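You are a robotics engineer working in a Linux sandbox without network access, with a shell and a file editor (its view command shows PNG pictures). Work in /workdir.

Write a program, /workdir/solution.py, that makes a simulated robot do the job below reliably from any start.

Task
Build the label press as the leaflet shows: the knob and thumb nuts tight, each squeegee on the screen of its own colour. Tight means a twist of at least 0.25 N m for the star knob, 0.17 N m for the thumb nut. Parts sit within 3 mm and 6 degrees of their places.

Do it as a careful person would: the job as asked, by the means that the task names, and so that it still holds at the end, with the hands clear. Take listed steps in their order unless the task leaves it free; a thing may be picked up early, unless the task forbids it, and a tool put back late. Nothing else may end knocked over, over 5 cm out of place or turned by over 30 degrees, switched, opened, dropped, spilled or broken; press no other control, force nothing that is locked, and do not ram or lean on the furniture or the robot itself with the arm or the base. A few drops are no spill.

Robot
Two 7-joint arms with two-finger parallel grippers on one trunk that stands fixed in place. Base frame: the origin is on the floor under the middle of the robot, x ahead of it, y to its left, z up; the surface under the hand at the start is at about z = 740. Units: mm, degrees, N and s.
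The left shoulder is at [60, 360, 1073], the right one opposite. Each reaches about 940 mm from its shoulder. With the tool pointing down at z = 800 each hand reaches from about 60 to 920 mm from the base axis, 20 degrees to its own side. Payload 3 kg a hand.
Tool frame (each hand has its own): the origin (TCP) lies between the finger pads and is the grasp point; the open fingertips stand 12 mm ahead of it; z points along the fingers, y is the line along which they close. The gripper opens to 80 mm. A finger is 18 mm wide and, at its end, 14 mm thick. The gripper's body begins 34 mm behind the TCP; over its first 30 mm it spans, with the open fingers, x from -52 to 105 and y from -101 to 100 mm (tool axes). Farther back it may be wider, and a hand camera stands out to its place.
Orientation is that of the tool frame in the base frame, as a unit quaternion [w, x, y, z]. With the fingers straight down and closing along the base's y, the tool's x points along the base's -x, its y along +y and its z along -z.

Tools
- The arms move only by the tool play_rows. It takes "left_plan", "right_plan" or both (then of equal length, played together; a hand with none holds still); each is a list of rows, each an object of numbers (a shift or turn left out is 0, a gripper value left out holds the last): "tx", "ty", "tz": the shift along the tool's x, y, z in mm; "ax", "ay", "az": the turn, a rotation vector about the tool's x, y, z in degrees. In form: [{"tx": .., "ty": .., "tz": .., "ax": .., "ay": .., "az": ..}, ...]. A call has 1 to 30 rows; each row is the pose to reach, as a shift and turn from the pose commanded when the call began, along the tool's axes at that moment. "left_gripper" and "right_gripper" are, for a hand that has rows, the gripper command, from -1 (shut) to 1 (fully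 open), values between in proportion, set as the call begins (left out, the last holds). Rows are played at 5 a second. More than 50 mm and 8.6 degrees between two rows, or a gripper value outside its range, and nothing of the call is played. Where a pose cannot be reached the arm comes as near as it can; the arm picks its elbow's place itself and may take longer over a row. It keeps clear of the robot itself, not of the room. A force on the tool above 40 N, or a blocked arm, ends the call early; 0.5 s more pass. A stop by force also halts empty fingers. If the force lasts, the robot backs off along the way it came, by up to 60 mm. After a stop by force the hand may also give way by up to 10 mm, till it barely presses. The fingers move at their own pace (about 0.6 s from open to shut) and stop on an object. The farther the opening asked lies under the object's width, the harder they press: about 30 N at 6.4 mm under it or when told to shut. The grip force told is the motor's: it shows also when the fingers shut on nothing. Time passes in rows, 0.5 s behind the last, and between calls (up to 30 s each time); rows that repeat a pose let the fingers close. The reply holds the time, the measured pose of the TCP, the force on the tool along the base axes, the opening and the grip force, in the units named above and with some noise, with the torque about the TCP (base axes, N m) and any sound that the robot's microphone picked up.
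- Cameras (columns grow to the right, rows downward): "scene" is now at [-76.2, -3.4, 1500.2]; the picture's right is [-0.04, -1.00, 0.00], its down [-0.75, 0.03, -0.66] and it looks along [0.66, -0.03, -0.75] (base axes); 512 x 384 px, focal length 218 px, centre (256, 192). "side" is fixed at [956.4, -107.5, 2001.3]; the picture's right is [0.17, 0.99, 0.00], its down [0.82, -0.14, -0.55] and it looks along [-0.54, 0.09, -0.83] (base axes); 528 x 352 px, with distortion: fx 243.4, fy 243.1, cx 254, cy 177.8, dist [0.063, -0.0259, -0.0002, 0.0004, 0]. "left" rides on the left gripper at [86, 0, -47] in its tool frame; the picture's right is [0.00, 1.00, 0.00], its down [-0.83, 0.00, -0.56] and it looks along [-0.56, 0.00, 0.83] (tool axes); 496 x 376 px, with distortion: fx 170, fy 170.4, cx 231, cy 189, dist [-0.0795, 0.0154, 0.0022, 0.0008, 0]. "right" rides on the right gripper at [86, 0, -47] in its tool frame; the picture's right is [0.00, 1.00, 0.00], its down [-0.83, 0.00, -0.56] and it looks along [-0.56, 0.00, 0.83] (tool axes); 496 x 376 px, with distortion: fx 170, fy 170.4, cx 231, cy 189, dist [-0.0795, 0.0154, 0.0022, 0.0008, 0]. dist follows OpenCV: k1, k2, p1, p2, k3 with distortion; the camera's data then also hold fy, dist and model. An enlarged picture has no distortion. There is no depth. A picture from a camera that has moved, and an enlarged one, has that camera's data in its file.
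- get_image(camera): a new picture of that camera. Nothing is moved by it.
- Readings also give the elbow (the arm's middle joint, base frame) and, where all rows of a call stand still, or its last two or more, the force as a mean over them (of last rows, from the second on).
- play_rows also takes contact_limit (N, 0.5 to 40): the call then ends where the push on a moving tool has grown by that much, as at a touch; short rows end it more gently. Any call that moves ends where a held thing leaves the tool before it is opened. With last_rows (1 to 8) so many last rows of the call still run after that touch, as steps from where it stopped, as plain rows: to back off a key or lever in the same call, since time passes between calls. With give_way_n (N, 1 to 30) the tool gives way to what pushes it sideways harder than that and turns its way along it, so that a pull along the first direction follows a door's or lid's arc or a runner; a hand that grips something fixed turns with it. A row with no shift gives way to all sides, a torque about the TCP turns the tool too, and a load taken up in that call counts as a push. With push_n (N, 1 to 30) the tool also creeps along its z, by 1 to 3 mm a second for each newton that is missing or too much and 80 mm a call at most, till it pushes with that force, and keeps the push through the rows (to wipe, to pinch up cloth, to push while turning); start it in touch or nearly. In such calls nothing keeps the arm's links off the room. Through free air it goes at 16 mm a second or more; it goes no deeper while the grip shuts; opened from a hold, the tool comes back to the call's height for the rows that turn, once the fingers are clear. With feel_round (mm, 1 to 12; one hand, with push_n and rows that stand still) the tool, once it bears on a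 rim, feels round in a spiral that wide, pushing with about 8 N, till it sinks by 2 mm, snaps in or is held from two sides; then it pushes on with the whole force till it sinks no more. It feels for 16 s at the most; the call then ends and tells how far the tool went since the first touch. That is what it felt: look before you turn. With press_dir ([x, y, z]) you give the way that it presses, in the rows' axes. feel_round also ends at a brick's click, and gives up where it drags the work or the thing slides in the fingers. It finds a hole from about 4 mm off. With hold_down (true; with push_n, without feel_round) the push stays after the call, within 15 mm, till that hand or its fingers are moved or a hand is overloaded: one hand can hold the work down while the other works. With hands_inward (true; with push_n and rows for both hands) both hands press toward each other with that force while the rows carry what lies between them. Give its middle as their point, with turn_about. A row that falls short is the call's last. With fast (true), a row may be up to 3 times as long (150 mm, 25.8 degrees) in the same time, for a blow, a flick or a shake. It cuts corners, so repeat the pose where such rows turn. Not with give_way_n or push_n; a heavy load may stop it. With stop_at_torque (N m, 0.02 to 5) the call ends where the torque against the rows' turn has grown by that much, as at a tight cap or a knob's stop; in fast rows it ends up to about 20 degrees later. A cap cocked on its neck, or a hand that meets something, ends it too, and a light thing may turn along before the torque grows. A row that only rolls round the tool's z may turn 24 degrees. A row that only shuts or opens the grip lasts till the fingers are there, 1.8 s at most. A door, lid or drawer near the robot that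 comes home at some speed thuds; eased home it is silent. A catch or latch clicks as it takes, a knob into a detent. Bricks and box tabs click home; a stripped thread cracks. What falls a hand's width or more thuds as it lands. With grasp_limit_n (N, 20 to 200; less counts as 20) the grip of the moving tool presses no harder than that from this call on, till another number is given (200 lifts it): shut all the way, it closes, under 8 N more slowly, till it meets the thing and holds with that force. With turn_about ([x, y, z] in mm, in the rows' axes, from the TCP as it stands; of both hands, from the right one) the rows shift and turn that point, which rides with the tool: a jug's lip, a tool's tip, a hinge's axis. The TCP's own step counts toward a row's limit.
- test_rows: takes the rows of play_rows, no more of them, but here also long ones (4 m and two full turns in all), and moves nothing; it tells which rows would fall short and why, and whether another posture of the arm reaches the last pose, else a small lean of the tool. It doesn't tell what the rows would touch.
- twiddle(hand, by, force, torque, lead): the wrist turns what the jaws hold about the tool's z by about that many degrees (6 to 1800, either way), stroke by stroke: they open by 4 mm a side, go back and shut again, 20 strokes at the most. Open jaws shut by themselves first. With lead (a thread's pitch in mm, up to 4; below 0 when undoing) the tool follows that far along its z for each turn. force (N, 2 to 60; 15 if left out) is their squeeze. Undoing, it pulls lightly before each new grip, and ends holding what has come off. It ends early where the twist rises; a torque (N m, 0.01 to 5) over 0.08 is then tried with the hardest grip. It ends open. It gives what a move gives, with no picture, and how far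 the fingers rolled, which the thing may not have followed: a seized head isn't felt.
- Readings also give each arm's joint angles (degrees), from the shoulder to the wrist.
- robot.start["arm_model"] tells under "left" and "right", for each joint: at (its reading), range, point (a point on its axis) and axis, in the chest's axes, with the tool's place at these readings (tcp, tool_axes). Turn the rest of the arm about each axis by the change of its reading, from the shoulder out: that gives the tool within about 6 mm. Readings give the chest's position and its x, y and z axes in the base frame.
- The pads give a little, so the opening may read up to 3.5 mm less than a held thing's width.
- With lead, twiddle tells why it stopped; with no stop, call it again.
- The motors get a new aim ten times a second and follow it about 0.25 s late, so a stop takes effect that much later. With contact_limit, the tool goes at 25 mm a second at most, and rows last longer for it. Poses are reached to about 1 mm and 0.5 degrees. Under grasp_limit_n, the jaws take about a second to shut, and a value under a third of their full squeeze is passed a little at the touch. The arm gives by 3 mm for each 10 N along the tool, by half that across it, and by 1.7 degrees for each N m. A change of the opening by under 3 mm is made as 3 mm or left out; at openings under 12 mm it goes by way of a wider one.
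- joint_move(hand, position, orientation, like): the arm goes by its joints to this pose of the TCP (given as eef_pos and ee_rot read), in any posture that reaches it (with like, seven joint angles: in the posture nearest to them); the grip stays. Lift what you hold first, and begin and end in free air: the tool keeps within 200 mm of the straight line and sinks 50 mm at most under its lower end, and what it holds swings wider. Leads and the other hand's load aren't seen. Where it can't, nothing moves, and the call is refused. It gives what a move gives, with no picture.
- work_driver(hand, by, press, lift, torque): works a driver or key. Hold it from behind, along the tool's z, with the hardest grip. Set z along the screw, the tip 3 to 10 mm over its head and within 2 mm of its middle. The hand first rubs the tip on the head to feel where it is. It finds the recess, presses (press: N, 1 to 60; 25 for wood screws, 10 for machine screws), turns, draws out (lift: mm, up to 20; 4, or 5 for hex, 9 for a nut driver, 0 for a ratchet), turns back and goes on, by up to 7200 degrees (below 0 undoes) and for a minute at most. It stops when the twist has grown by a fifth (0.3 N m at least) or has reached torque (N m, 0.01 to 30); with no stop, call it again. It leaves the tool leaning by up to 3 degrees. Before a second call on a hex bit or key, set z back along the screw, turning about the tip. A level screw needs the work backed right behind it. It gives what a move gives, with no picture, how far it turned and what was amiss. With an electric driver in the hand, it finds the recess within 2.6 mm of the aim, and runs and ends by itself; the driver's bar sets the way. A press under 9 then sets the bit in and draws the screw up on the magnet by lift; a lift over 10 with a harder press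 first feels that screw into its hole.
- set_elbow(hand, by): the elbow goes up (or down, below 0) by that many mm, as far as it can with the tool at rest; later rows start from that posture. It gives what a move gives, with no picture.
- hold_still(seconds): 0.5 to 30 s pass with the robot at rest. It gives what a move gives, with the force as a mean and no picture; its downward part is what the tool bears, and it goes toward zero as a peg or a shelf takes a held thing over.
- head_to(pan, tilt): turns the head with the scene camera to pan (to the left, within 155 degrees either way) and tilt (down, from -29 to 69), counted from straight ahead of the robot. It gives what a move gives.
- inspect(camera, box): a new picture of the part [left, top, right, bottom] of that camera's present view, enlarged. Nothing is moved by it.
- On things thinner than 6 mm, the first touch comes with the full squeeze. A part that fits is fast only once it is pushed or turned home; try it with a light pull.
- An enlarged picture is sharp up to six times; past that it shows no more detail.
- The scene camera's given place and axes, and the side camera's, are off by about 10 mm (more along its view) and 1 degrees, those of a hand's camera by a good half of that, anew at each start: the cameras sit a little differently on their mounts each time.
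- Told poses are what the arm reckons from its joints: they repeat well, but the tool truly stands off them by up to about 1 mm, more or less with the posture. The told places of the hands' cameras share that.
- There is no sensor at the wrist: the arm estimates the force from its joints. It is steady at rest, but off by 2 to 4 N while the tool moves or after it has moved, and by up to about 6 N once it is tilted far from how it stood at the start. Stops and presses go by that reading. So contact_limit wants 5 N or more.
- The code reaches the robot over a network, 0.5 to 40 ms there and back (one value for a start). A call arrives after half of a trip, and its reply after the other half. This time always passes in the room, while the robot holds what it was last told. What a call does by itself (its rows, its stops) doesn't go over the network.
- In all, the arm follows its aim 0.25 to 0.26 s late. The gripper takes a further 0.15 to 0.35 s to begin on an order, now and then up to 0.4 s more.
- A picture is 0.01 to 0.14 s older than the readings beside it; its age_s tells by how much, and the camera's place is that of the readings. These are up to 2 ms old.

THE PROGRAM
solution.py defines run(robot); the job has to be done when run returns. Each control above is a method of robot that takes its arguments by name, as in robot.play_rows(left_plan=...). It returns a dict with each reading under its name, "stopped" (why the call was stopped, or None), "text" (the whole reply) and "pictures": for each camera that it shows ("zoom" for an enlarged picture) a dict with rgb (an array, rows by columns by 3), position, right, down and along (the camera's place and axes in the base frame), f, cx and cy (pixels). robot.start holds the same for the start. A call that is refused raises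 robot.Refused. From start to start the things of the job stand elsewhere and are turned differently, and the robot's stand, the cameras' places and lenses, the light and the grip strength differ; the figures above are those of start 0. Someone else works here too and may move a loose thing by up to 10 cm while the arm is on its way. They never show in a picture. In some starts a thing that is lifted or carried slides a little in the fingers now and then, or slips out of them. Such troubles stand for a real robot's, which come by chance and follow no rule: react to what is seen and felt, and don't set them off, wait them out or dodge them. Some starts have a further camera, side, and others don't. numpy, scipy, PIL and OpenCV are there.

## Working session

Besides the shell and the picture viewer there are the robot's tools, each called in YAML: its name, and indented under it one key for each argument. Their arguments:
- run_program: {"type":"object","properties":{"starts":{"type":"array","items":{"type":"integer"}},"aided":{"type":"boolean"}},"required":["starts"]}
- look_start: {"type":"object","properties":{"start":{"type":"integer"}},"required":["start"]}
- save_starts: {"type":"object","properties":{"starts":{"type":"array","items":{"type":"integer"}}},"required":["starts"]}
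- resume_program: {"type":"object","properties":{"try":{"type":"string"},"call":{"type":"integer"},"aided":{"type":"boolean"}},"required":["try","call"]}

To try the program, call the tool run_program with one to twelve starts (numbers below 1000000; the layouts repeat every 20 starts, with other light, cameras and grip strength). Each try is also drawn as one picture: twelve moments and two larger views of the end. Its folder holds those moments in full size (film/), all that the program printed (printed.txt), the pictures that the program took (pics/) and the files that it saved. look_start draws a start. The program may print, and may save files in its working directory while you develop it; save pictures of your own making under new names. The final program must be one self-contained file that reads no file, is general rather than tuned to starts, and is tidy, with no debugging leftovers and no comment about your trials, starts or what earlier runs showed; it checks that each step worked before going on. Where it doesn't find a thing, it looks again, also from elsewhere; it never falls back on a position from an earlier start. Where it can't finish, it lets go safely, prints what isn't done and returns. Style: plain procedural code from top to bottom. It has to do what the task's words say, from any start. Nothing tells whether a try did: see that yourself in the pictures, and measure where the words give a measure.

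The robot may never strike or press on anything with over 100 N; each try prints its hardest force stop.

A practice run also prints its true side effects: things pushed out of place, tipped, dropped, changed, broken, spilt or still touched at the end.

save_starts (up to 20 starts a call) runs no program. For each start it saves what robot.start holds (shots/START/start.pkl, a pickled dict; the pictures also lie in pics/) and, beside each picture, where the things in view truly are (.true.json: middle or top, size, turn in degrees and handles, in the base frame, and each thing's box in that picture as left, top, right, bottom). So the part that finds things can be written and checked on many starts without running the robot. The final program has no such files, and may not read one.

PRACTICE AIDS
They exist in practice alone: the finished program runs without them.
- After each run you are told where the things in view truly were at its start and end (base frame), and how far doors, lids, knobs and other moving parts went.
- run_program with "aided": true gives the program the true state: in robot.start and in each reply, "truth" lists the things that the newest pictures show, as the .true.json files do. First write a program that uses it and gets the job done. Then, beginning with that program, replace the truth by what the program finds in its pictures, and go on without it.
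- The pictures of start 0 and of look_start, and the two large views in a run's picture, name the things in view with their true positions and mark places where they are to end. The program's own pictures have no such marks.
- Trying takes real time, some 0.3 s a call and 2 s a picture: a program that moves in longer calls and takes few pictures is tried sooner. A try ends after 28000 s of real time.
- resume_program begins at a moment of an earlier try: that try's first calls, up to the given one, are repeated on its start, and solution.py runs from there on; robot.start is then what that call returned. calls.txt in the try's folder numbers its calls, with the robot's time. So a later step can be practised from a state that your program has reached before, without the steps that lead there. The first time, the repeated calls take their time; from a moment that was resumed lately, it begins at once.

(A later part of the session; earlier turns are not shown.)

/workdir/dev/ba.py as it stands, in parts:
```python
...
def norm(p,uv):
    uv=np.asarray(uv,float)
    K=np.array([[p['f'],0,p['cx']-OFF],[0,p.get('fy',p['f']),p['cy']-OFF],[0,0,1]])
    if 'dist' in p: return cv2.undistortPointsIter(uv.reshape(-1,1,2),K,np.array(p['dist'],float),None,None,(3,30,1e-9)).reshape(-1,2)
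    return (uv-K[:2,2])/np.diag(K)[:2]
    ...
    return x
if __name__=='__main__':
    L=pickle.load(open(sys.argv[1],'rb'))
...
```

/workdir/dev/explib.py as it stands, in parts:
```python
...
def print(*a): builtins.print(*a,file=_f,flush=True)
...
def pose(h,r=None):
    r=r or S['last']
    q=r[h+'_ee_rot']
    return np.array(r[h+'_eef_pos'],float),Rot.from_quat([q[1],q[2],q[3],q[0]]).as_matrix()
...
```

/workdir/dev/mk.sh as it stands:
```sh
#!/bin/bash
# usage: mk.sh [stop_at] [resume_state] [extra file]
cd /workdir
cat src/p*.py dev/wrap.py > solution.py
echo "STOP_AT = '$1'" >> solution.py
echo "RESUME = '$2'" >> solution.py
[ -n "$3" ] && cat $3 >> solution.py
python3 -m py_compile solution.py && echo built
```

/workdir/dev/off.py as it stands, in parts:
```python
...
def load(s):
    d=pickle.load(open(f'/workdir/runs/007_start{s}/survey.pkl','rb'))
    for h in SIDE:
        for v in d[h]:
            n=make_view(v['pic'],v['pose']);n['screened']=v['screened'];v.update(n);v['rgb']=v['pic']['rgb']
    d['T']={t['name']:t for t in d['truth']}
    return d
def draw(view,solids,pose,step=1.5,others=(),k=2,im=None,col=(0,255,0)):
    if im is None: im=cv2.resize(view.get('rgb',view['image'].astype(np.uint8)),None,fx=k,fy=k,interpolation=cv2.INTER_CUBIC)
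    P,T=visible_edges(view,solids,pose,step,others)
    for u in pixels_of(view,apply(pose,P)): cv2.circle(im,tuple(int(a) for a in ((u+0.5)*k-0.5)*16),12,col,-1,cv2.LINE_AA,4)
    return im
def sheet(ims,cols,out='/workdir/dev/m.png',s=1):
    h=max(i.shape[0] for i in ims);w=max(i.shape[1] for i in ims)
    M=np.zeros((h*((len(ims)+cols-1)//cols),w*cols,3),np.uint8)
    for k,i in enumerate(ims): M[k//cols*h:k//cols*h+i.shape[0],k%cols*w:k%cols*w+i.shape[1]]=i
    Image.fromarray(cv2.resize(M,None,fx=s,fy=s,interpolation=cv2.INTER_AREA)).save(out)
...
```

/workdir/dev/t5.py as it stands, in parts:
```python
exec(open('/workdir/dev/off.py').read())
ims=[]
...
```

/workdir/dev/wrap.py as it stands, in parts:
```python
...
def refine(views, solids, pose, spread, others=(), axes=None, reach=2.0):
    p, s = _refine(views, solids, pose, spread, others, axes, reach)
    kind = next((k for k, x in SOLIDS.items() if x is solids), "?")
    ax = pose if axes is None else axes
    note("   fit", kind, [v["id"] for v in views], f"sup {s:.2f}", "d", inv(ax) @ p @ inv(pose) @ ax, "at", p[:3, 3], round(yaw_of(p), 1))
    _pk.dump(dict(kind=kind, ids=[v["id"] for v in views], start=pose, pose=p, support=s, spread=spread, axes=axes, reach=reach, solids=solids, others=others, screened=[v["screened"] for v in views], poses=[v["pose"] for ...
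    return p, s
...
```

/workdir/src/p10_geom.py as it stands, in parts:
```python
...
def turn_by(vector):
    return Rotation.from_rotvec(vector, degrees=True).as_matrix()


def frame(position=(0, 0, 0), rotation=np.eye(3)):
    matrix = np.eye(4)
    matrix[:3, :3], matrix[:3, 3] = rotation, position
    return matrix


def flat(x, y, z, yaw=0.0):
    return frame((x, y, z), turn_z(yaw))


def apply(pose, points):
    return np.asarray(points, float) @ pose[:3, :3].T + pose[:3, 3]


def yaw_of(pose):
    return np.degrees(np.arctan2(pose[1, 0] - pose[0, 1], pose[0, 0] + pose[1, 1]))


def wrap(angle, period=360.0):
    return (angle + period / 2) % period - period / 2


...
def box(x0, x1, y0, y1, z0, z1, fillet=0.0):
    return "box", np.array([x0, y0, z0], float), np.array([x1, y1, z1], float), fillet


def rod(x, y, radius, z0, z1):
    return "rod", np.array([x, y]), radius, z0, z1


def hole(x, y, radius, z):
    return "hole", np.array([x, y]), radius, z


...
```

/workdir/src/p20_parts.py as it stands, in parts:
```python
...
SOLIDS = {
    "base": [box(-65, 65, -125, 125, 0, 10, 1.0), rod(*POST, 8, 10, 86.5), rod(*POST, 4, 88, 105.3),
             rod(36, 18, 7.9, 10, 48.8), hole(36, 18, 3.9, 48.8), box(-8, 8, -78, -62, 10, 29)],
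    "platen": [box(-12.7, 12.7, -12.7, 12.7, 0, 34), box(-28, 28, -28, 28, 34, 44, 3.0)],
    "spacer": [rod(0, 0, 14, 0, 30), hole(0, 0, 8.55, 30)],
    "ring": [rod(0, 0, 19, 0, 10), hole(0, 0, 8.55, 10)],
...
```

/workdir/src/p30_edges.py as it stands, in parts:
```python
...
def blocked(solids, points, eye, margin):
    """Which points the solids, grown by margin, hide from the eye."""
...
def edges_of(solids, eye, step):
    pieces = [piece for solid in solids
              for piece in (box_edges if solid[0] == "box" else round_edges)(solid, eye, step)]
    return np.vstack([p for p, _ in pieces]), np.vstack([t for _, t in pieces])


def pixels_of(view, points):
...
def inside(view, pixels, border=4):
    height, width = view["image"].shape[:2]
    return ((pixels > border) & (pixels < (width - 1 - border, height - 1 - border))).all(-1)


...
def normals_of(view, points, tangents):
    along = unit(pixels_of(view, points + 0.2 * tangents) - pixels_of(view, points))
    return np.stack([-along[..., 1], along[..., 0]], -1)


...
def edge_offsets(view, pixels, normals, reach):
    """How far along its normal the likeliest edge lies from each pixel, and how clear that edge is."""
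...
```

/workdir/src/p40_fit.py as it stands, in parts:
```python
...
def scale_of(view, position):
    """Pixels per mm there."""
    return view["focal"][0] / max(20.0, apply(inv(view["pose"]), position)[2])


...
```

```bash
cd /workdir && cat runs/008_start0/log.txt | cut -c1-190 | sed -n 1,200p
```

```text
[19|27]    fit hub [1, 2, 3, 4, 5, 6] sup 0.78 d <0.84 0.04 -0.53 | -0.00 0.00 -0.27> at [ 676.33 -267.88  748.47] 5.00
[19|27]    fit platen [1, 2, 3, 4, 5, 6] sup 0.91 d <0.06 -0.49 0.06 | -0.00 0.00 -1.25> at [ 735.62 -407.98  749.06] 5.00
[19|27]    fit knob [1, 2, 3, 4, 5, 6] sup 0.80 d <-0.01 0.51 0.12 | 0.00 0.00 4.62> at [ 550.99 -358.99  749.12] 4.60
[19|27]    fit ring [1, 2, 3, 4, 5, 6] sup 0.93 d <0.03 0.95 -0.12 | -0.00 -0.00 0.01> at [ 543.53 -214.55  748.88] 0.00
[19|27]    fit collar [1, 2, 3, 4, 5, 6] sup 0.90 d <0.14 0.40 0.06 | -0.00 0.00 0.01> at [ 549.64 -284.1   749.06] 0.00
[19|27]    fit spacer [1, 2, 3, 4, 5, 6] sup 0.92 d <0.21 -0.29 0.06 | -0.00 -0.00 0.01> at [ 647.21 -425.79  749.06] 0.00
[19|27]    fit nut [1, 2, 3, 4, 5, 6] sup 0.79 d <-0.28 -0.13 0.14 | -0.00 -0.00 0.00> at [ 490.72 -434.63  749.14] 0.00
[19|27]    fit nut [1, 2, 3, 4, 5, 6] sup 0.84 d <-0.62 0.36 -0.02 | -0.00 -0.00 0.01> at [ 472.38 -225.64  748.98] 0.00
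[19|27]    fit nut [1, 2, 3, 4, 5, 6] sup 0.75 d <-0.51 -0.35 0.12 | -0.00 -0.00 0.01> at [ 478.49 -295.35  749.12] 0.00
[19|27]    fit nut [1, 2, 3, 4, 5, 6] sup 0.82 d <-0.36 0.74 0.17 | -0.00 -0.00 0.00> at [ 484.64 -364.76  749.17] 0.00
[19|27]    fit nut [1, 2, 3, 4, 5, 6] sup 0.79 d <-0.28 -0.13 0.14 | -0.00 -0.00 0.00> at [ 490.72 -434.63  749.14] 0.00
[19|27]    fit nut [1, 2, 3, 4, 5, 6] sup 0.75 d <-0.51 -0.35 0.12 | -0.00 -0.00 0.01> at [ 478.49 -295.35  749.12] 0.00
[19|27]    fit nut [1, 2, 3, 4, 5, 6] sup 0.82 d <-0.36 0.74 0.17 | -0.00 -0.00 0.00> at [ 484.64 -364.76  749.17] 0.00
[19|27]    fit nut [1, 2, 3, 4, 5, 6] sup 0.75 d <-0.51 -0.35 0.12 | -0.00 -0.00 0.01> at [ 478.49 -295.35  749.12] 0.00
[19|27]    fit nut [1, 2, 3, 4, 5, 6] sup 0.82 d <-0.36 0.74 0.17 | -0.00 -0.00 0.00> at [ 484.64 -364.76  749.17] 0.00
[19|27]    fit nut [1, 2, 3, 4, 5, 6] sup 0.75 d <-0.51 -0.35 0.12 | -0.00 -0.00 0.01> at [ 478.49 -295.35  749.12] 0.00
[19|27]    fit pin [1, 2, 3, 4, 5, 6] sup 0.52 d <0.27 0.51 0.02 | -0.00 -0.00 0.01> at [ 567.77 -432.49  751.02] 0.00
[38|60]    fit screen [7, 8, 9, 10, 11, 12] sup 0.81 d <0.79 0.21 0.20 | 0.00 0.00 -0.06> at [705.79 306.24 749.2 ] -83.60
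[38|60]    fit screen [7, 8, 9, 10, 11, 12] sup 0.62 d <0.43 -0.18 0.30 | -0.00 -0.00 -0.66> at [650.13 299.95 749.3 ] 96.40
[38|60]    fit screen [7, 8, 9, 10, 11, 12] sup 0.46 d <-0.44 0.10 0.82 | -0.00 -0.00 0.11> at [673.55 331.05 749.82] 6.00
[38|60]    fit screen [7, 8, 9, 10, 11, 12] sup 0.44 d <0.27 0.18 0.74 | 0.00 0.00 1.33> at [679.75 275.29 749.74] -173.40
[38|60]    fit screen [7, 8, 9, 10, 11, 12] sup 0.79 d <-0.15 0.09 0.13 | -0.00 -0.00 -0.05> at [528.57 404.66 749.13] -83.60
[38|60]    fit screen [7, 8, 9, 10, 11, 12] sup 0.61 d <-0.08 0.33 0.36 | -0.00 0.00 -0.74> at [472.68 398.38 749.36] 96.30
[38|60]    fit screen [7, 8, 9, 10, 11, 12] sup 0.45 d <-0.58 -0.09 0.75 | 0.00 0.00 0.50> at [496.43 428.35 749.75] 6.40
[38|60]    fit screen [7, 8, 9, 10, 11, 12] sup 0.46 d <0.43 0.27 0.53 | -0.00 -0.00 1.01> at [502.59 372.69 749.53] -173.70
[38|60]    fit screen [7, 8, 9, 10, 11, 12] sup 0.70 d <-0.42 0.81 0.07 | -0.00 -0.00 0.06> at [692.76 423.   749.07] -83.50
[38|60]    fit screen [7, 8, 9, 10, 11, 12] sup 0.44 d <0.00 0.21 0.16 | 0.00 -0.00 0.66> at [660.48 448.2  749.16] 6.50
[38|60]    fit screen [7, 8, 9, 10, 11, 12] sup 0.57 d <0.09 -0.52 0.25 | -0.00 0.00 -0.63> at [637.01 416.65 749.25] 96.40
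[38|60]    fit screen [7, 8, 9, 10, 11, 12] sup 0.42 d <-0.51 0.03 0.22 | -0.00 0.00 1.27> at [667.01 391.01 749.22] -173.40
[38|60]    fit screen [7, 8, 9, 10, 11, 12] sup 0.57 d <0.17 0.69 0.15 | -0.00 -0.00 -0.68> at [485.79 281.58 749.15] 96.40
[38|60]    fit screen [7, 8, 9, 10, 11, 12] sup 0.82 d <-0.35 -0.13 0.09 | -0.00 0.00 -0.10> at [541.83 287.83 749.09] -83.60
[38|60]    fit screen [7, 8, 9, 10, 11, 12] sup 0.39 d <-1.13 -0.07 0.80 | -0.00 -0.00 0.50> at [509.38 312.81 749.8 ] 6.40
[38|60]    fit screen [7, 8, 9, 10, 11, 12] sup 0.42 d <-0.45 0.40 0.84 | -0.00 0.00 0.92> at [515.48 257.14 749.84] -173.80
[38|60]    fit squeegee [7, 8, 9, 10, 11, 12] sup 0.77 d <1.15 -0.33 0.20 | -0.00 0.00 -2.66> at [753.19 215.35 750.2 ] 6.30
[38|60]    fit squeegee [7, 8, 9, 10, 11, 12] sup 0.73 d <0.67 0.09 0.12 | 0.00 -0.00 -2.43> at [515.64 188.7  750.12] 6.50
[38|60]    fit squeegee [7, 8, 9, 10, 11, 12] sup 0.78 d <0.03 -0.09 0.21 | -0.00 -0.00 -2.79> at [674.04 206.42 750.21] 6.10
[38|60]    fit squeegee [7, 8, 9, 10, 11, 12] sup 0.82 d <0.38 0.01 0.25 | 0.00 0.00 -2.57> at [594.87 197.57 750.25] 6.40
[45|85]    fit base [13, 14] sup 0.67 d <0.61 -0.23 0.25 | 0.00 -0.00 -0.22> at [660.47  -8.15 740.25] -71.50
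[45|85]    fit base [13, 14] sup 0.53 d <-0.69 0.04 0.25 | -0.00 -0.00 -0.66> at [660.69  -8.16 740.25] 108.50
[49|95]    fit base [15] sup 0.63 d <-0.82 0.45 0.63 | 0.00 -0.01 0.04> at [660.64  -7.23 740.88] -71.40
[53|98]    fit base [16] sup 0.68 d <-0.99 -0.01 0.09 | -0.01 -0.00 0.02> at [660.31  -6.3  740.98] -71.40
[53|98]    fit base [15, 16] sup 0.64 d <0.04 0.01 -0.05 | 0.01 -0.02 -0.07> at [660.33  -6.33 740.93] -71.50
[62|113] drag None [11.5  0.  -0.7] 16.60
[71|126]    fit base [17, 18] sup 0.57 d <-1.30 0.15 0.47 | -0.00 -0.00 0.50> at [533.96 -19.31 740.47] 95.60
[71|126]    fit base [17, 18] sup 0.66 d <1.24 -0.21 0.36 | 0.00 0.00 0.89> at [533.89 -19.26 740.36] -84.50
[71|126] == state platen
[75|137]    fit platen [19] sup 1.00 d <0.68 -0.27 -0.13 | 0.00 0.00 0.00> at [ 736.32 -408.19  748.94] 5.00
[79|141]    fit platen [20] sup 0.91 d <0.16 0.36 -0.63 | -0.01 0.03 0.08> at [ 736.45 -407.81  748.31] 5.10
[79|141]    fit platen [19, 20] sup 0.83 d <-0.04 -0.06 0.02 | 0.00 0.02 -0.08> at [ 736.41 -407.88  748.33] 5.00
[86|149]    fit platen [21] sup 0.97 d <-0.34 0.28 -0.09 | 0.02 0.22 0.00> at [ 736.57 -407.6   748.42] 5.00
[86|149]    fit platen [21] sup 0.98 d <-0.03 0.03 0.01 | 0.09 0.29 -0.00> at [ 736.39 -407.65  748.41] 5.00
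[91|156]    fit base [22] sup 0.80 d <-1.22 0.12 0.84 | -0.02 0.01 0.15> at [533.89 -18.03 741.2 ] -84.30
[95|159]    fit base [22, 23] sup 0.78 d <-0.02 0.35 0.45 | -0.00 -0.00 -0.05> at [534.23 -17.97 741.64] -84.40
[95|159]    fit platen [23] sup 0.96 d <0.10 0.02 -0.08 | -0.05 -0.24 -0.08> at [464.15 -25.15 778.99] 95.60
[95|159] slide platen <0.10 0.02 -0.08 | -0.05 -0.24 -0.08> 0.96
[98|163]   stopped play_rows stopped in row 7 (right hand): the force on the tool changed by as much as was asked; the commanded pose now lies on the row's line, as far along as the tool got
[99|164] insert platen stopped in row 7 (right hand): the force on the tool changed by as much as was asked; the commanded pose now lies on the row's line, as far along as the tool got [ 0.0
[103|168]    fit platen [24] sup 0.26 d <-0.01 0.08 0.03 | 0.56 0.24 0.57> at [464.65 -24.83 751.7 ] -83.80
[103|168] check platen <-0.01 0.08 0.03 | 0.56 0.24 0.57> 0.26
[104|169] == state spacer
[108|175]    fit spacer [25] sup 0.91 d <0.42 0.23 -0.32 | 0.01 -0.01 0.01> at [ 647.63 -425.55  748.74] 0.00
[112|178]    fit spacer [26] sup 0.81 d <0.26 0.46 -0.45 | -0.01 0.01 0.00> at [ 647.89 -425.09  748.29] 0.00
[112|178]    fit spacer [25, 26] sup 0.71 d <-0.27 -0.40 0.36 | 0.00 -0.02 0.00> at [ 647.62 -425.5   748.65] 0.00
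[119|186]    fit spacer [27] sup 0.90 d <-0.47 -0.45 0.26 | 0.01 0.07 0.36> at [ 648.22 -425.67  748.49] -0.30
[119|186]    fit spacer [27] sup 0.91 d <-0.18 0.01 0.10 | 0.03 0.21 -0.00> at [ 648.28 -425.64  748.38] -0.30
[124|193]    fit base [28] sup 0.58 d <0.68 0.33 -0.19 | 0.00 -0.01 0.12> at [534.62 -18.61 741.45] -84.20
[128|196]    fit base [28, 29] sup 0.61 d <0.36 0.14 0.38 | 0.01 -0.01 -0.15> at [534.8  -18.95 741.84] -84.40
[128|196]    fit spacer [29] sup 0.94 d <0.01 -0.01 0.00 | -0.09 -0.09 0.02> at [588.68 -13.51 855.78] 35.70
[128|196] slide spacer <0.01 -0.01 0.00 | -0.09 -0.09 0.02> 0.94
[131|201]   stopped play_rows stopped in row 13 (right hand): the force on the tool changed by as much as was asked; the commanded pose now lies on the row's line, as far along as the tool g
[132|202] insert spacer stopped in row 13 (right hand): the force on the tool changed by as much as was asked; the commanded pose now lies on the row's line, as far along as the tool got [ 0
[136|206]    fit spacer [30] sup 0.38 d <-0.11 0.62 0.54 | -1.51 -0.39 0.00> at [589.15 -13.5  752.36] -84.40
[136|206] check spacer <-0.11 0.62 0.54 | -1.51 -0.39 0.00> 0.38
[137|207] == state ring
[141|211]    fit ring [31] sup 0.99 d <0.89 0.74 -0.31 | 0.00 -0.00 0.01> at [ 544.42 -213.82  748.58] 0.00
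[145|214]    fit ring [32] sup 0.99 d <0.15 0.70 -0.39 | -0.01 0.01 0.00> at [ 544.57 -213.11  748.19] 0.00
[145|214]    fit ring [31, 32] sup 0.73 d <-0.19 -0.65 0.54 | -0.04 0.02 0.01> at [ 544.38 -213.76  748.73] 0.00
[152|222]    fit ring [33] sup 1.00 d <-0.55 0.07 0.29 | -0.00 0.08 -0.07> at [ 544.68 -213.26  748.43] 0.30
[152|222]    fit ring [33] sup 1.00 d <-0.09 0.00 0.06 | -0.01 0.09 0.00> at [ 544.71 -213.2   748.37] 0.30
[157|229]    fit base [34] sup 0.66 d <0.02 -0.32 -0.05 | 0.00 -0.00 0.10> at [534.48 -19.   741.78] -84.30
[161|233]    fit base [34, 35] sup 0.66 d <-0.04 -0.61 -0.35 | 0.00 -0.00 -0.06> at [533.87 -19.02 741.43] -84.40
[161|233]    fit ring [35] sup 0.99 d <0.05 -0.02 -0.03 | -0.03 0.01 0.01> at [588.36 -13.66 855.8 ] 5.80
[161|233] slide ring <0.05 -0.02 -0.03 | -0.03 0.01 0.01> 0.99
[166|240]   stopped play_rows stopped in row 17 (right hand): the force on the tool changed by as much as was asked; the commanded pose now lies on the row's line, as far along as the tool g
[167|241] insert ring stopped in row 17 (right hand): the force on the tool changed by as much as was asked; the commanded pose now lies on the row's line, as far along as the tool got [-0.2
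[171|246]    fit ring [36] sup 0.94 d <-0.67 -3.34 0.49 | 0.45 -0.16 -0.00> at [584.23 -13.36 781.91] -84.40
[171|246] check ring <-0.67 -3.34 0.49 | 0.45 -0.16 -0.00> 0.94
[172|246] == state hub
[176|251]    fit hub [37] sup 0.89 d <0.87 0.10 -0.35 | 0.00 0.01 0.04> at [ 677.19 -267.71  748.11] 5.10
[180|255]    fit hub [38] sup 0.86 d <0.32 0.47 0.19 | -0.04 0.03 -0.05> at [ 677.47 -267.21  748.3 ] 5.00
[180|255]    fit hub [37, 38] sup 0.83 d <-0.19 -0.22 0.16 | -0.02 0.04 0.04> at [ 677.3  -267.45  748.46] 5.10
[189|265]    fit hub [39] sup 0.85 d <-0.19 0.16 0.06 | 0.07 0.01 -0.02> at [ 677.2  -267.17  748.31] 5.10
[189|265]    fit hub [39] sup 0.86 d <-0.01 0.03 0.02 | 0.06 0.03 0.02> at [ 677.2  -267.17  748.29] 5.10
[194|271]    fit base [40] sup 0.63 d <-0.37 0.96 0.04 | -0.01 0.00 -0.29> at [534.79 -18.56 741.47] -84.60
[198|275]    fit base [40, 41] sup 0.63 d <-0.00 -0.03 0.24 | -0.01 -0.00 0.06> at [534.76 -18.56 741.7 ] -84.60
[198|275]    fit hub [41] sup 0.84 d <0.00 0.02 -0.00 | -0.03 0.02 -0.02> at [588.14 -14.01 856.09] 5.30
[198|275] slide hub <0.00 0.02 -0.00 | -0.03 0.02 -0.02> 0.84
[201|280]   stopped play_rows stopped in row 14 (right hand): the force on the tool changed by as much as was asked; the commanded pose now lies on the row's line, as far along as the tool g
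[202|281] insert hub stopped in row 14 (right hand): the force on the tool changed by as much as was asked; the commanded pose now lies on the row's line, as far along as the tool got [ 0.69
[206|285]    fit hub [42] sup 0.42 d <-0.35 -1.88 1.28 | -1.47 -2.58 1.07> at [586.64 -13.27 792.96] -83.50
[206|285] check hub <-0.35 -1.88 1.28 | -1.47 -2.58 1.07> 0.42
[207|286] == state pin
[211|292]    fit pin [43] sup 0.99 d <0.13 -0.19 -0.11 | 0.00 -0.00 0.00> at [ 567.9  -432.68  750.91] 0.00
[215|295]    fit pin [44] sup 0.35 d <-0.62 0.26 -0.38 | 0.00 -0.00 0.00> at [ 567.28 -432.42  750.53] 0.00
[222|303]    fit pin [45, 46] sup 0.77 d <0.36 0.17 -0.01 | -0.00 0.00 0.00> at [ 566.76 -432.51  750.99] 0.00
[226|307]    fit pin [47] sup 1.00 d <1.12 0.16 -0.12 | 0.00 -0.00 0.00> at [ 567.88 -432.36  750.87] 0.00
[230|310]    fit pin [48] sup 0.39 d <-0.65 -0.37 -0.38 | -0.00 0.00 0.00> at [ 567.23 -432.72  750.5 ] 0.00
[237|318]    fit pin [49, 50] sup 0.77 d <-0.87 -0.39 -0.02 | -0.00 0.00 0.00> at [ 567.02 -432.75  750.98] 0.00
[241|323]    fit pin [51] sup 0.99 d <0.76 0.32 -0.11 | 0.00 -0.00 0.00> at [ 567.77 -432.42  750.87] 0.00
[245|326]    fit pin [52] sup 0.40 d <-0.56 -0.18 -0.38 | -0.00 -0.00 0.00> at [ 567.21 -432.6   750.49] 0.00
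[252|333]    fit pin [53, 54] sup 0.89 d <-0.66 0.24 -0.02 | -0.00 0.00 0.00> at [ 567.12 -432.18  750.98] 0.00
[256|338]    fit pin [55] sup 1.00 d <0.87 -0.32 -0.12 | 0.00 -0.00 0.00> at [ 567.99 -432.51  750.86] 0.00
[260|342]    fit pin [56] sup 0.39 d <-0.85 0.22 -0.28 | -0.00 -0.00 0.00> at [ 567.14 -432.29  750.59] 0.00
[267|350]    fit pin [57, 58] sup 0.68 d <0.46 0.08 -0.02 | 0.00 0.00 0.00> at [ 566.95 -432.42  750.98] 0.00
[271|354]    fit pin [59] sup 1.00 d <0.89 -0.08 -0.11 | 0.00 -0.00 0.00> at [ 567.84 -432.5   750.88] 0.00
[275|357]    fit pin [60] sup 0.39 d <-0.56 0.01 -0.34 | 0.00 0.00 0.00> at [ 567.28 -432.49  750.53] 0.00
[282|364]    fit pin [61, 62] sup 0.82 d <-0.73 0.10 -0.02 | 0.00 -0.00 0.00> at [ 567.11 -432.4   750.98] 0.00
[282|364] end; cpu 37.47 pics 62
```

View /workdir/runs/008_start0/film.png

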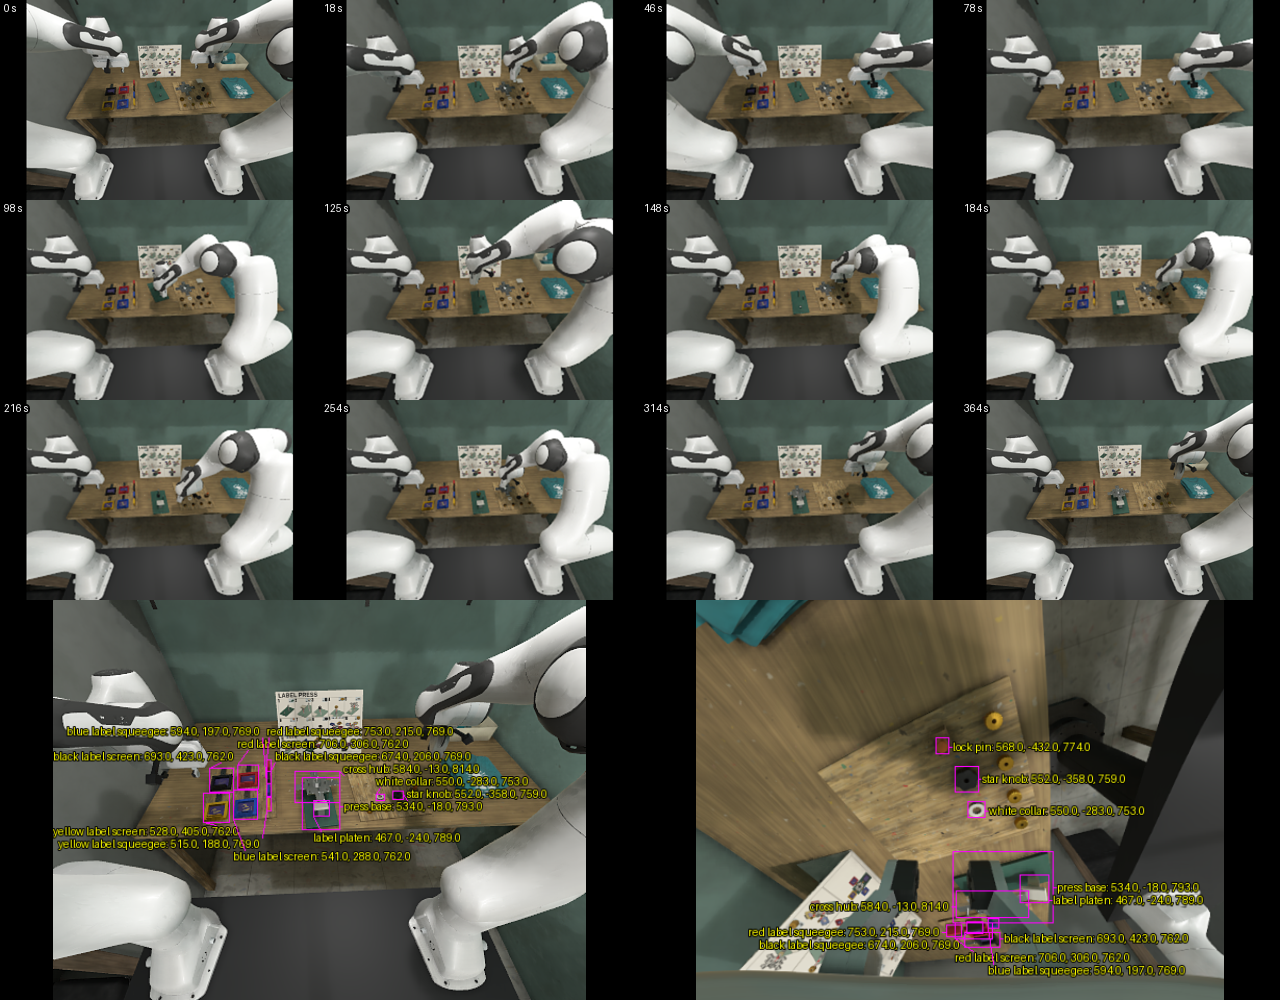

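```bash
cd /workdir
cat > dev/show.py <<'E'
exec(open('/workdir/dev/off.py').read())
def fits_of(run):
    f=open(f'{run}/fits.pkl','rb');F=[]
    while True:
        try: F.append(pickle.load(f))
        except EOFError: return F
def view_of(run,i):
    v=pickle.load(open(f'{run}/v/{i}.pkl','rb'));v['image']=cv2.GaussianBlur(v['rgb'].astype(np.float32),(0,0),0.9);return v
def rundir(a): return sorted(glob.glob(f'/workdir/runs/{a}' if '_' in a else f'/workdir/runs/{a}_*'))[0]
if __name__=='__main__':
    run=rundir(sys.argv[1]);F=fits_of(run);ims=[];k=float(sys.argv[2]);cols=int(sys.argv[3])
    for a in sys.argv[4:]:
        i=int(a.rstrip('r'));v=view_of(run,i)
        im=cv2.resize(v['rgb'],None,fx=k,fy=k,interpolation=cv2.INTER_CUBIC)
        last={f['kind']:f for f in F if i in f['ids']}
        for f,c in zip(last.values() if a[-1]!='r' else [],[(255,0,255),(0,255,0),(0,255,255),(255,255,0)]*5):
            j=f['ids'].index(i);w=dict(v,screened=f['screened'][j],pose=f['poses'][j])
            draw(w,f['solids'],f['pose'],max(0.7,7/scale_of(w,f['pose'][:3,3])),f['others'],k,im,c)
        cv2.putText(im,str(i),(5,20),0,0.6,(255,255,0),2);ims.append(im)
    sheet(ims,cols)
E
cd dev; python3 show.py 008 1.05 3 15 16 22 23 24 28 29 34 44
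```

```text
(no output)
```

View /workdir/dev/m.png

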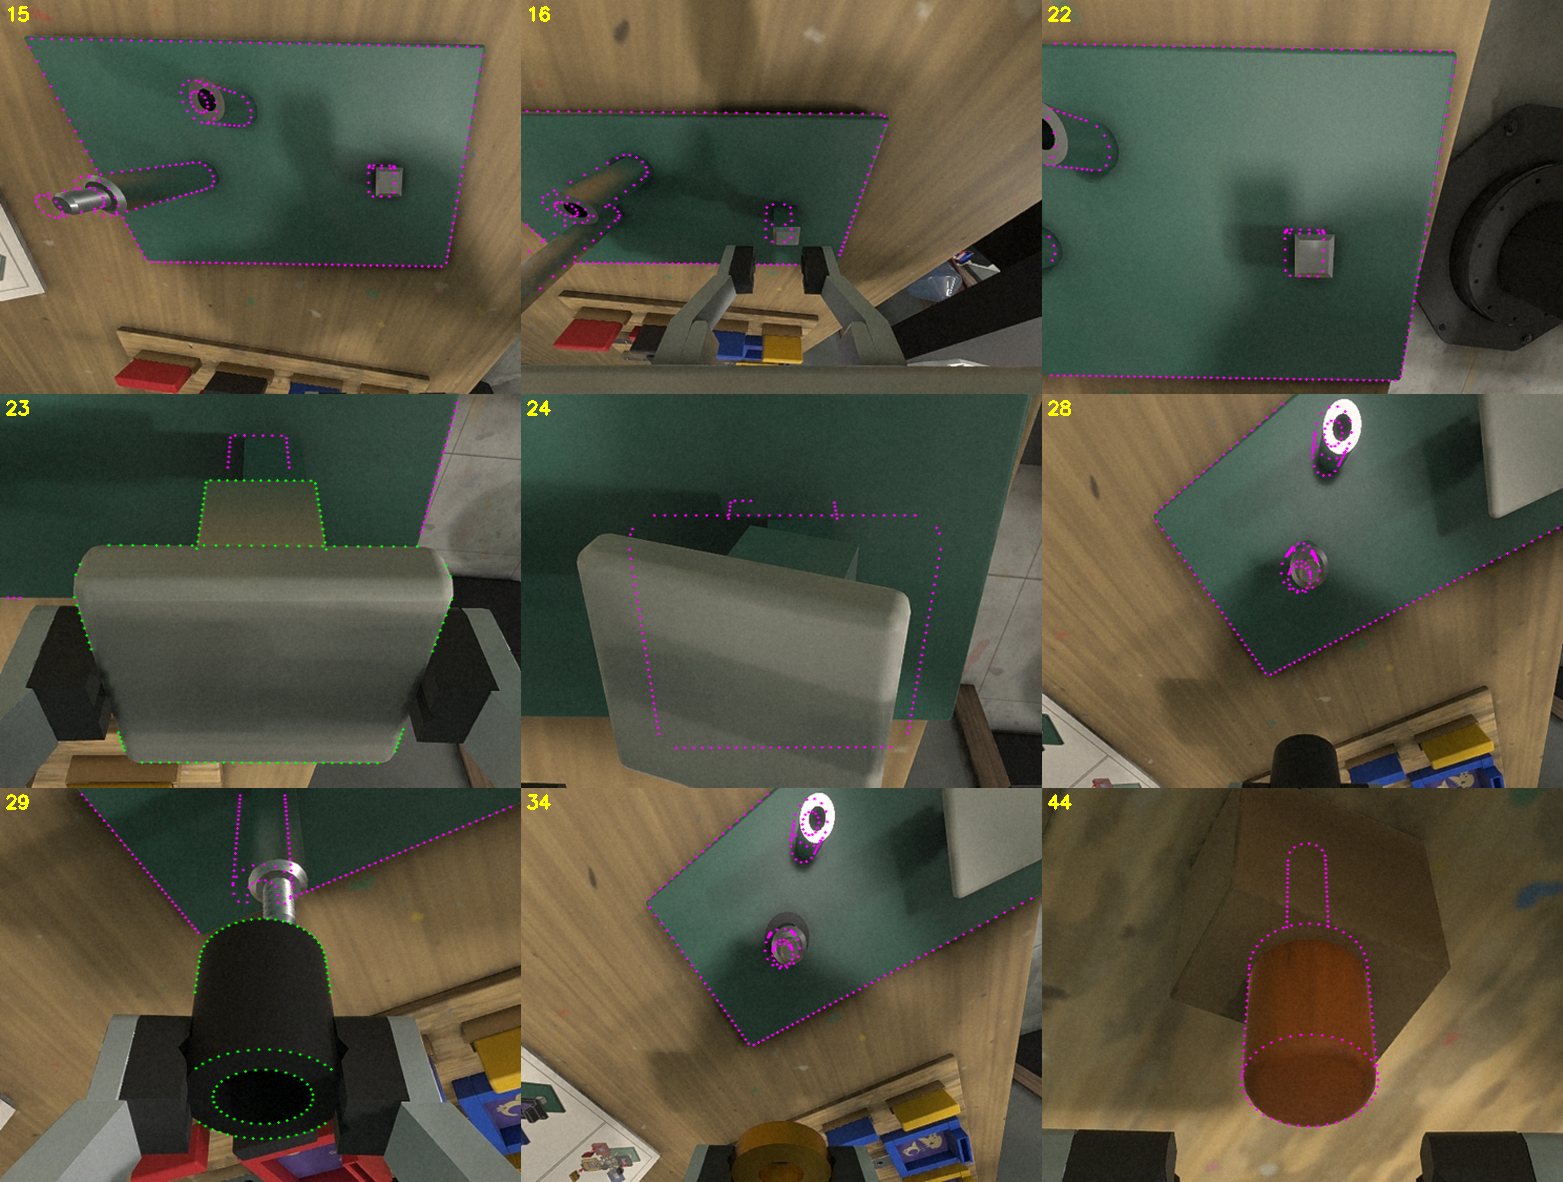

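```bash
cd /workdir/dev && cat vis.py g2.py; grep -E "insert|stopped" ../runs/008_start0/log.txt | sed 's/stopped in row.*tool got//' 
```

```text
import sys,pickle;sys.path.insert(0,'/workdir/dev')
import cv2,numpy as np
from numpy.linalg import norm,inv
from scipy.spatial.transform import Rotation
from scipy.optimize import least_squares
from PIL import Image
UP=np.array([0,0,1.])
np.set_printoptions(suppress=True,linewidth=170)
for f in ('p10_geom','p30_edges'): exec(open(f'/workdir/src/{f}.py').read())
import ba
XR=np.array([-1.3,2.0,5.0,-0.2,0.2,-0.37]);XL=np.array([-6.6,-4.9,13.4,-0.35,0.43,0.1])
def V(l,x=None):
    c,C=ba.cam(l['pic'],x if x is not None else (XR if l['h']=='right' else XL));v=make_view(l['pic'],frame(c,C));v['rgb']=l['pic']['rgb'];return v
def draw(view,solids,pose,step=1.5,others=(),k=2):
    im=cv2.resize(view['rgb'],None,fx=k,fy=k,interpolation=cv2.INTER_CUBIC)
    P,T=visible_edges(view,solids,pose,step,others)
    for u in pixels_of(view,apply(pose,P)): cv2.circle(im,tuple(int(a) for a in ((u+0.5)*k-0.5)*16),12,(0,255,0),-1,cv2.LINE_AA,4)
    return im
def sheet(ims,cols,out='/workdir/dev/m.png',s=1):
    h=max(i.shape[0] for i in ims);w=max(i.shape[1] for i in ims)
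    M=np.zeros((h*((len(ims)+cols-1)//cols),w*cols,3),np.uint8)
    for k,i in enumerate(ims): M[k//cols*h:k//cols*h+i.shape[0],k%cols*w:k%cols*w+i.shape[1]]=i
    Image.fromarray(cv2.resize(M,None,fx=s,fy=s,interpolation=cv2.INTER_AREA)).save(out)
def pfit(views,make,par,pose,fixed=(),reaches=(2,1.5,1,0.7,0.5,0.4,0.4),step=1.0,sig=0.4,posefree=(0,1,2,5),rsig=0.02):
    names=[k for k in par if k not in fixed];par=dict(par);D=np.zeros((len(views),6));G=np.zeros(6)
    def PP(G,d): return frame(pose[:3,3]+G[:3]+d[:3],turn_by(G[3:]+d[3:])@pose[:3,:3])
    for reach in reaches:
        rows=[];rhs=[];W=[]
        n=len(names)+6+6*len(views)
        for i,v in enumerate(views):
            X=PP(G,D[i]);eye=apply(inv(X),v['pose'][:3,3]);S=make(par)
            P,T=edges_of(S,eye,step);Wd=apply(X,P);uv=pixels_of(v,Wd)
            k=~blocked(S,P,eye,-0.15)&inside(v,uv)
            for sh,pl,mg in v['screened']: k&=~blocked(sh,apply(inv(pl),Wd),apply(inv(pl),v['pose'][:3,3]),mg)
            if k.sum()<3: continue
            N=normals_of(v,Wd,T@X[:3,:3].T)[k];sc=v['focal'][0]/norm(eye-P.mean(0))
            o,w=edge_offsets(v,uv[k],N,max(reach*sc,1.5))
            J=np.zeros((k.sum(),n))
            for j,nm in enumerate(names):
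                for e in(1e-3,-1e-3):
                    P2,_=edges_of(make({**par,nm:par[nm]+e}),eye,step)
                    if len(P2)==len(P): J[:,j]=((pixels_of(v,apply(X,P2))-uv)[k]*N).sum(1)/e;break
            for j in range(6):
                c=((pixels_of(v,apply(PP(G+np.eye(6)[j]*1e-3,D[i]),P))-uv)[k]*N).sum(1)/1e-3
                J[:,len(names)+6+6*i+j]=c
                if j in posefree:J[:,len(names)+j]=c
            rows.append(J/sc);rhs.append(o/sc);W.append(w)
        A=np.vstack(rows);b=np.concatenate(rhs);w0=np.concatenate(W);x=np.zeros(n)
        pr=np.r_[np.full(len(names),1/3.),np.full(6,1/10.),np.tile([1/sig]*3+[1/rsig]*3,len(views))]
        cur=np.r_[np.zeros(len(names)+6),D.ravel()]
        for it in range(5):
            w=w0/(1+((b-A@x)/(reach*0.4))**2)/0.5**2
            H=A.T@(A*w[:,None])+np.diag(pr**2);x=np.linalg.solve(H,A.T@(b*w)-pr**2*cur)
        for j,nm in enumerate(names): par[nm]+=x[j]
        G+=x[len(names):len(names)+6];D+=x[len(names)+6:].reshape(-1,6)
    sd=np.sqrt(np.diag(inv(H)))
    print(' '.join(f'{k}={par[k]:.2f}({s:.2f})' for k,s in zip(names,sd)));X=PP(G,np.zeros(6))
    print('  pose',X[:3,3].round(2),round(yaw_of(X),2),'viewdev',D.std(0).round(2),'mad',np.median(np.abs(b-A@x)).round(3))
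    return par,[PP(G,d) for d in D]
L4=pickle.load(open('/workdir/runs/004_start0/log.pkl','rb'));L5=pickle.load(open('/workdir/runs/005_start0/log.pkl','rb'))
from vis import *
from types import SimpleNamespace as NS
def base(p):
    p=NS(**p)
    return [box(-65,65,-125,125,0,p.t),rod(0,p.y,p.r,p.t,p.h),rod(0,p.y,p.r2,p.h,p.h2),rod(p.sx,p.sy,p.sr,p.t,p.sh),hole(p.sx,p.sy,p.si,p.sh),box(-p.w,p.w,p.py-p.w,p.py+p.w,p.t,p.ph)]
vs=[V(l) for l in L4 if l['tag'] in('base','basez') and l['pose'][0][1]>-100]
pb,X=pfit(vs,base,dict(t=10,y=55,r=8,h=86,r2=4,h2=105,sx=36,sy=19,sr=8,sh=48,si=3.75,w=8,py=-68,ph=28),flat(659.7,-6.2,739.3,-71.85),reaches=(2,2,1.5,1,0.7,0.5,0.5),rsig=0.1)
ims=[draw(vs[i],base(pb),X[i]) for i in (10,11)]
def ring(p): p=NS(**p);return [rod(0,0,p.r,0,p.h),hole(0,0,p.ri,p.h)]
for tag,par,pos in [('ring',dict(r=19,h=10,ri=8.5),(544,-213)),('collar',dict(r=16,h=8,ri=8.5),(550,-283)),('tube',dict(r=14,h=30,ri=8.5),(648,-425))]:
    vs=[V(l) for l in L5 if l['tag']==tag];print(tag);pfit(vs,ring,par,flat(*pos,748.3),posefree=(0,1,2))
def knob(p): p=NS(**p);return [lobed(p.r,p.d,6,0,p.h),hole(0,0,p.ri,p.h)]
vs=[V(l) for l in L5 if l['tag']=='knob'];p,X=pfit(vs,knob,dict(r=19,d=3,h=20,ri=4),flat(552,-358,748.3,-85+30),step=0.7);ims+=[draw(vs[i],knob(p),X[i]) for i in (0,)]
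def pin(p): p=NS(**p);return [rod(0,0,p.r,p.z,p.h),box(-p.w,p.w,-p.w,p.w,0,p.z)]
vs=[V(l) for l in L5 if l['tag']=='pin'];p,X=pfit(vs,pin,dict(r=8,z=28,h=47,w=15),flat(568,-432,748.3,-85));ims+=[draw(vs[i],pin(p),X[i]) for i in (1,)]
def platen(p): p=NS(**p);return [box(-p.w,p.w,-p.w,p.w,0,p.z),box(-p.a,p.a,-p.a,p.a,p.z,p.h,p.f)]
vs=[V(l) for l in L5 if l['tag']=='platen'];p,X=pfit(vs,platen,dict(w=13,z=34,a=28,h=44,f=2),flat(737,-408,748.3,-85));ims+=[draw(vs[i],platen(p),X[i]) for i in (2,)]
vs=[V(l) for l in L5 if l['tag']=='nut'];p,X=pfit(vs,ring,dict(r=12.5,h=16,ri=3.2),flat(479,-294,748.3),posefree=(0,1,2),reaches=(4,3,2,1,1,.5,.5));ims+=[draw(vs[i],ring(p),X[i]) for i in (1,)]
def screen(p):
    p=NS(**p)
    return [box(-p.a,p.a,p.y1-p.b,p.y1,0,p.t),box(-p.a,p.a,-p.y0,-p.y0+p.b,0,p.t),box(-p.a,-p.a+p.b,-p.y0+p.b,p.y1-p.b,0,p.t),box(p.a-p.b,p.a,-p.y0+p.b,p.y1-p.b,0,p.t),
      box(-p.w,p.w,p.y1,p.y2,p.z0,p.z1),hole(0,p.h1,p.r,p.z1),hole(0,p.h2,p.r2,p.z1),
      box(-p.px,p.px,p.pc-p.po,p.pc-p.pi,p.t,p.ph),box(-p.px,p.px,p.pc+p.pi,p.pc+p.po,p.t,p.ph),box(-p.px,-p.pxi,p.pc-p.pi,p.pc+p.pi,p.t,p.ph),box(p.pxi,p.px,p.pc-p.pi,p.pc+p.pi,p.t,p.ph)]
vs=[V(l) for l in L5 if l['tag'] in('blue','slot','tab')]
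p,X=pfit(vs,screen,dict(a=45,y1=17,b=12,t=16,y0=72,w=12,y2=72,z0=0,z1=5,h1=64,h2=34,r=3.7,r2=3.7,px=28,pc=-66,po=5.5,pi=3,ph=27,pxi=25.5),flat(541,288,749.3,-84),fixed=('y0',),rsig=0.1,reaches=(2,2,1.5,1,1,.7,.5,.5,.4));ims+=[draw(vs[i],screen(p),X[i]) for i in (4,5)]
def sq(p): p=NS(**p);return [box(-p.a,p.a,-p.b,p.b,p.z,p.h,p.f),box(-p.c,p.c,-p.d,p.d,0,p.t)]
vs=[V(l) for l in L5 if l['tag']=='sq'];p,X=pfit(vs,sq,dict(a=27,b=7,z=13,h=39,f=1.5,c=28,d=5.5,t=12),flat(594,197,749.3,6));ims+=[draw(vs[i],sq(p),X[i]) for i in (2,)]
sheet(ims,3,s=0.56)
[98|163]   stopped play_rows 
[99|164] insert platen  [ 0.07  0.02 22.65] [-0.4  0.8  1. ]
[131|201]   stopped play_rows 
[132|202] insert spacer  [ 0.64  0.39 77.76] [-0.4 -0.2  0.1]
[166|240]   stopped play_rows 
[167|241] insert ring  [-0.28  0.7  47.91] [ 0.8  0.2 -1.1]
[201|280]   stopped play_rows 
[202|281] insert hub  [ 0.69  0.27 37.72] [-1.1  1.1 -3.2]
```

```bash
cd /workdir/dev && cat > pf.py <<'E'
_n=__name__;__name__='x';exec(open('/workdir/dev/show.py').read());__name__=_n
from types import SimpleNamespace as NS
def pfit(groups,make,par,fixed=(),reaches=(2,1.5,1,0.7,0.5,0.4,0.4),step=1.0,sig=0.3,posefree=(0,1,2,5),rsig=0.05,psig=3.):
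    """groups: list of (views, pose, others)"""
    names=[k for k in par if k not in fixed];par=dict(par)
    views=[(g,v) for g,G in enumerate(groups) for v in G[0]]
    D=np.zeros((len(views),6));G=np.zeros((len(groups),6));m=len(names);n=m+6*len(groups)+6*len(views)
    def PP(g,a,d): pose=groups[g][1];return frame(pose[:3,3]+a[:3]+d[:3],turn_by(a[3:]+d[3:])@pose[:3,:3])
    for reach in reaches:
        rows=[];rhs=[];W=[]
        for i,(g,v) in enumerate(views):
            X=PP(g,G[g],D[i]);eye=apply(inv(X),v['pose'][:3,3]);S=make(par)
            P,T=edges_of(S,eye,step);Wd=apply(X,P);uv=pixels_of(v,Wd)
            k=~blocked(S,P,eye,-0.15)&inside(v,uv)
            for sh,pl,mg in v['screened']+list(groups[g][2]): k&=~blocked(sh,apply(inv(pl),Wd),apply(inv(pl),v['pose'][:3,3]),mg)
            if k.sum()<3: continue
            N=normals_of(v,Wd,T@X[:3,:3].T)[k];sc=v['focal'][0]/norm(eye-P[k].mean(0))
            o,w=edge_offsets(v,uv[k],N,max(reach*sc,1.5))
            J=np.zeros((k.sum(),n))
            for j,nm in enumerate(names):
                for e in(1e-3,-1e-3):
                    P2,_=edges_of(make({**par,nm:par[nm]+e}),eye,step)
                    if len(P2)==len(P): J[:,j]=((pixels_of(v,apply(X,P2))-uv)[k]*N).sum(1)/e;break
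            for j in range(6):
                c=((pixels_of(v,apply(PP(g,G[g]+np.eye(6)[j]*1e-3,D[i]),P))-uv)[k]*N).sum(1)/1e-3
                J[:,m+6*len(groups)+6*i+j]=c
                if j in posefree:J[:,m+6*g+j]=c
            rows.append(J/sc);rhs.append(o/sc);W.append(w)
        A=np.vstack(rows);b=np.concatenate(rhs);w0=np.concatenate(W);x=np.zeros(n)
        pr=np.r_[np.full(m,1/psig),np.full(6*len(groups),1/10.),np.tile([1/sig]*3+[1/rsig]*3,len(views))]
        cur=np.r_[np.zeros(m+6*len(groups)),D.ravel()]
        for it in range(5):
            w=w0/(1+((b-A@x)/(reach*0.4))**2)/0.7**2
            H=A.T@(A*w[:,None])+np.diag(pr**2);x=np.linalg.solve(H,A.T@(b*w)-pr**2*cur)
        for j,nm in enumerate(names): par[nm]+=x[j]
        G+=x[m:m+6*len(groups)].reshape(-1,6);D+=x[m+6*len(groups):].reshape(-1,6)
    sd=np.sqrt(np.diag(inv(H)))
    print(' '.join(f'{k}={par[k]:.2f}({s:.2f})' for k,s in zip(names,sd)))
    for g in range(len(groups)):
        X=PP(g,G[g],np.zeros(6));print('  pose',X[:3,3].round(2),round(yaw_of(X),2))
    print('  viewdev',D.std(0).round(2),'mad',np.median(np.abs(b-A@x)).round(3))
    return par,[(v,PP(g,G[g],d),groups[g][2]) for (g,v),d in zip(views,D)]
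def pdraw(out,S,idx,k=1.05):
    return [draw(out[i][0],S,out[i][1],max(0.5,7/scale_of(out[i][0],out[i][1][:3,3])),out[i][2],k,col=(255,0,255)) for i in idx]
E
cat > g4.py <<'E'
exec(open('/workdir/dev/pf.py').read())
R=rundir('008');V=lambda *a:[view_of(R,i) for i in a]
def base(p):
    p=NS(**p)
    return [box(-p.a,p.a,-p.b,p.b,0,p.t,p.f),rod(0,p.y,p.r,p.t,p.h),rod(0,p.y,p.r2,p.h+1.5,p.h2),rod(p.sx,p.sy,p.sr,p.t,p.sh),hole(p.sx,p.sy,p.si,p.sh),box(-p.w,p.w,p.py-p.w,p.py+p.w,p.t,p.ph)]
G=[(V(13,14,15,16),flat(660.3,-6.3,740,-71.5),[]),(V(17,18,22,23),flat(534,-18,740,-84.4),[]),(V(28,29),flat(534.6,-18.6,740,-84.4),[(SOLIDS['platen'],flat(460,-25,768,5),8)])]
for s in STARTS[:5]:
    d=cal(s);G.append((d['right'][8:],d['P']['base'],[]))
p,out=pfit(G,base,dict(a=65,b=125,t=12,f=1,y=50,r=8,h=88,r2=4,h2=105,sx=36,sy=14,sr=8,sh=50,si=3.75,w=8,py=-74,ph=31),reaches=(3,2,2,1.5,1,0.7,0.5,0.5))
sheet(pdraw(out,base(p),(2,3,6,7,8,9)),3)
E
python3 g4.py
```

```text
a=63.37(0.11) b=123.33(0.19) t=-4.10(1.51) f=-26.05(1.24) y=49.62(0.11) r=7.90(0.03) h=90.52(1.26) r2=2.89(0.05) h2=108.50(1.26) sx=35.80(0.06) sy=13.90(0.07) sr=7.89(0.02) sh=52.89(1.26) si=3.69(0.05) w=7.80(0.04) py=-73.73(0.14) ph=33.90(1.27)
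  pose [659.83  -7.45 737.86] -71.65
  pose [534.14 -18.79 738.2 ] -84.36
  pose [534.88 -18.74 737.6 ] -84.42
  pose [660.27  -8.56 738.44] -70.71
  pose [656.45 -10.18 740.54] -98.32
  pose [587.14 -15.72 737.58] -69.37
  pose [662.91   3.29 739.18] -74.0
  pose [656.06 -35.47 741.46] -114.87
  viewdev [0.12 0.29 0.28 0.02 0.02 0.05] mad 0.33
```

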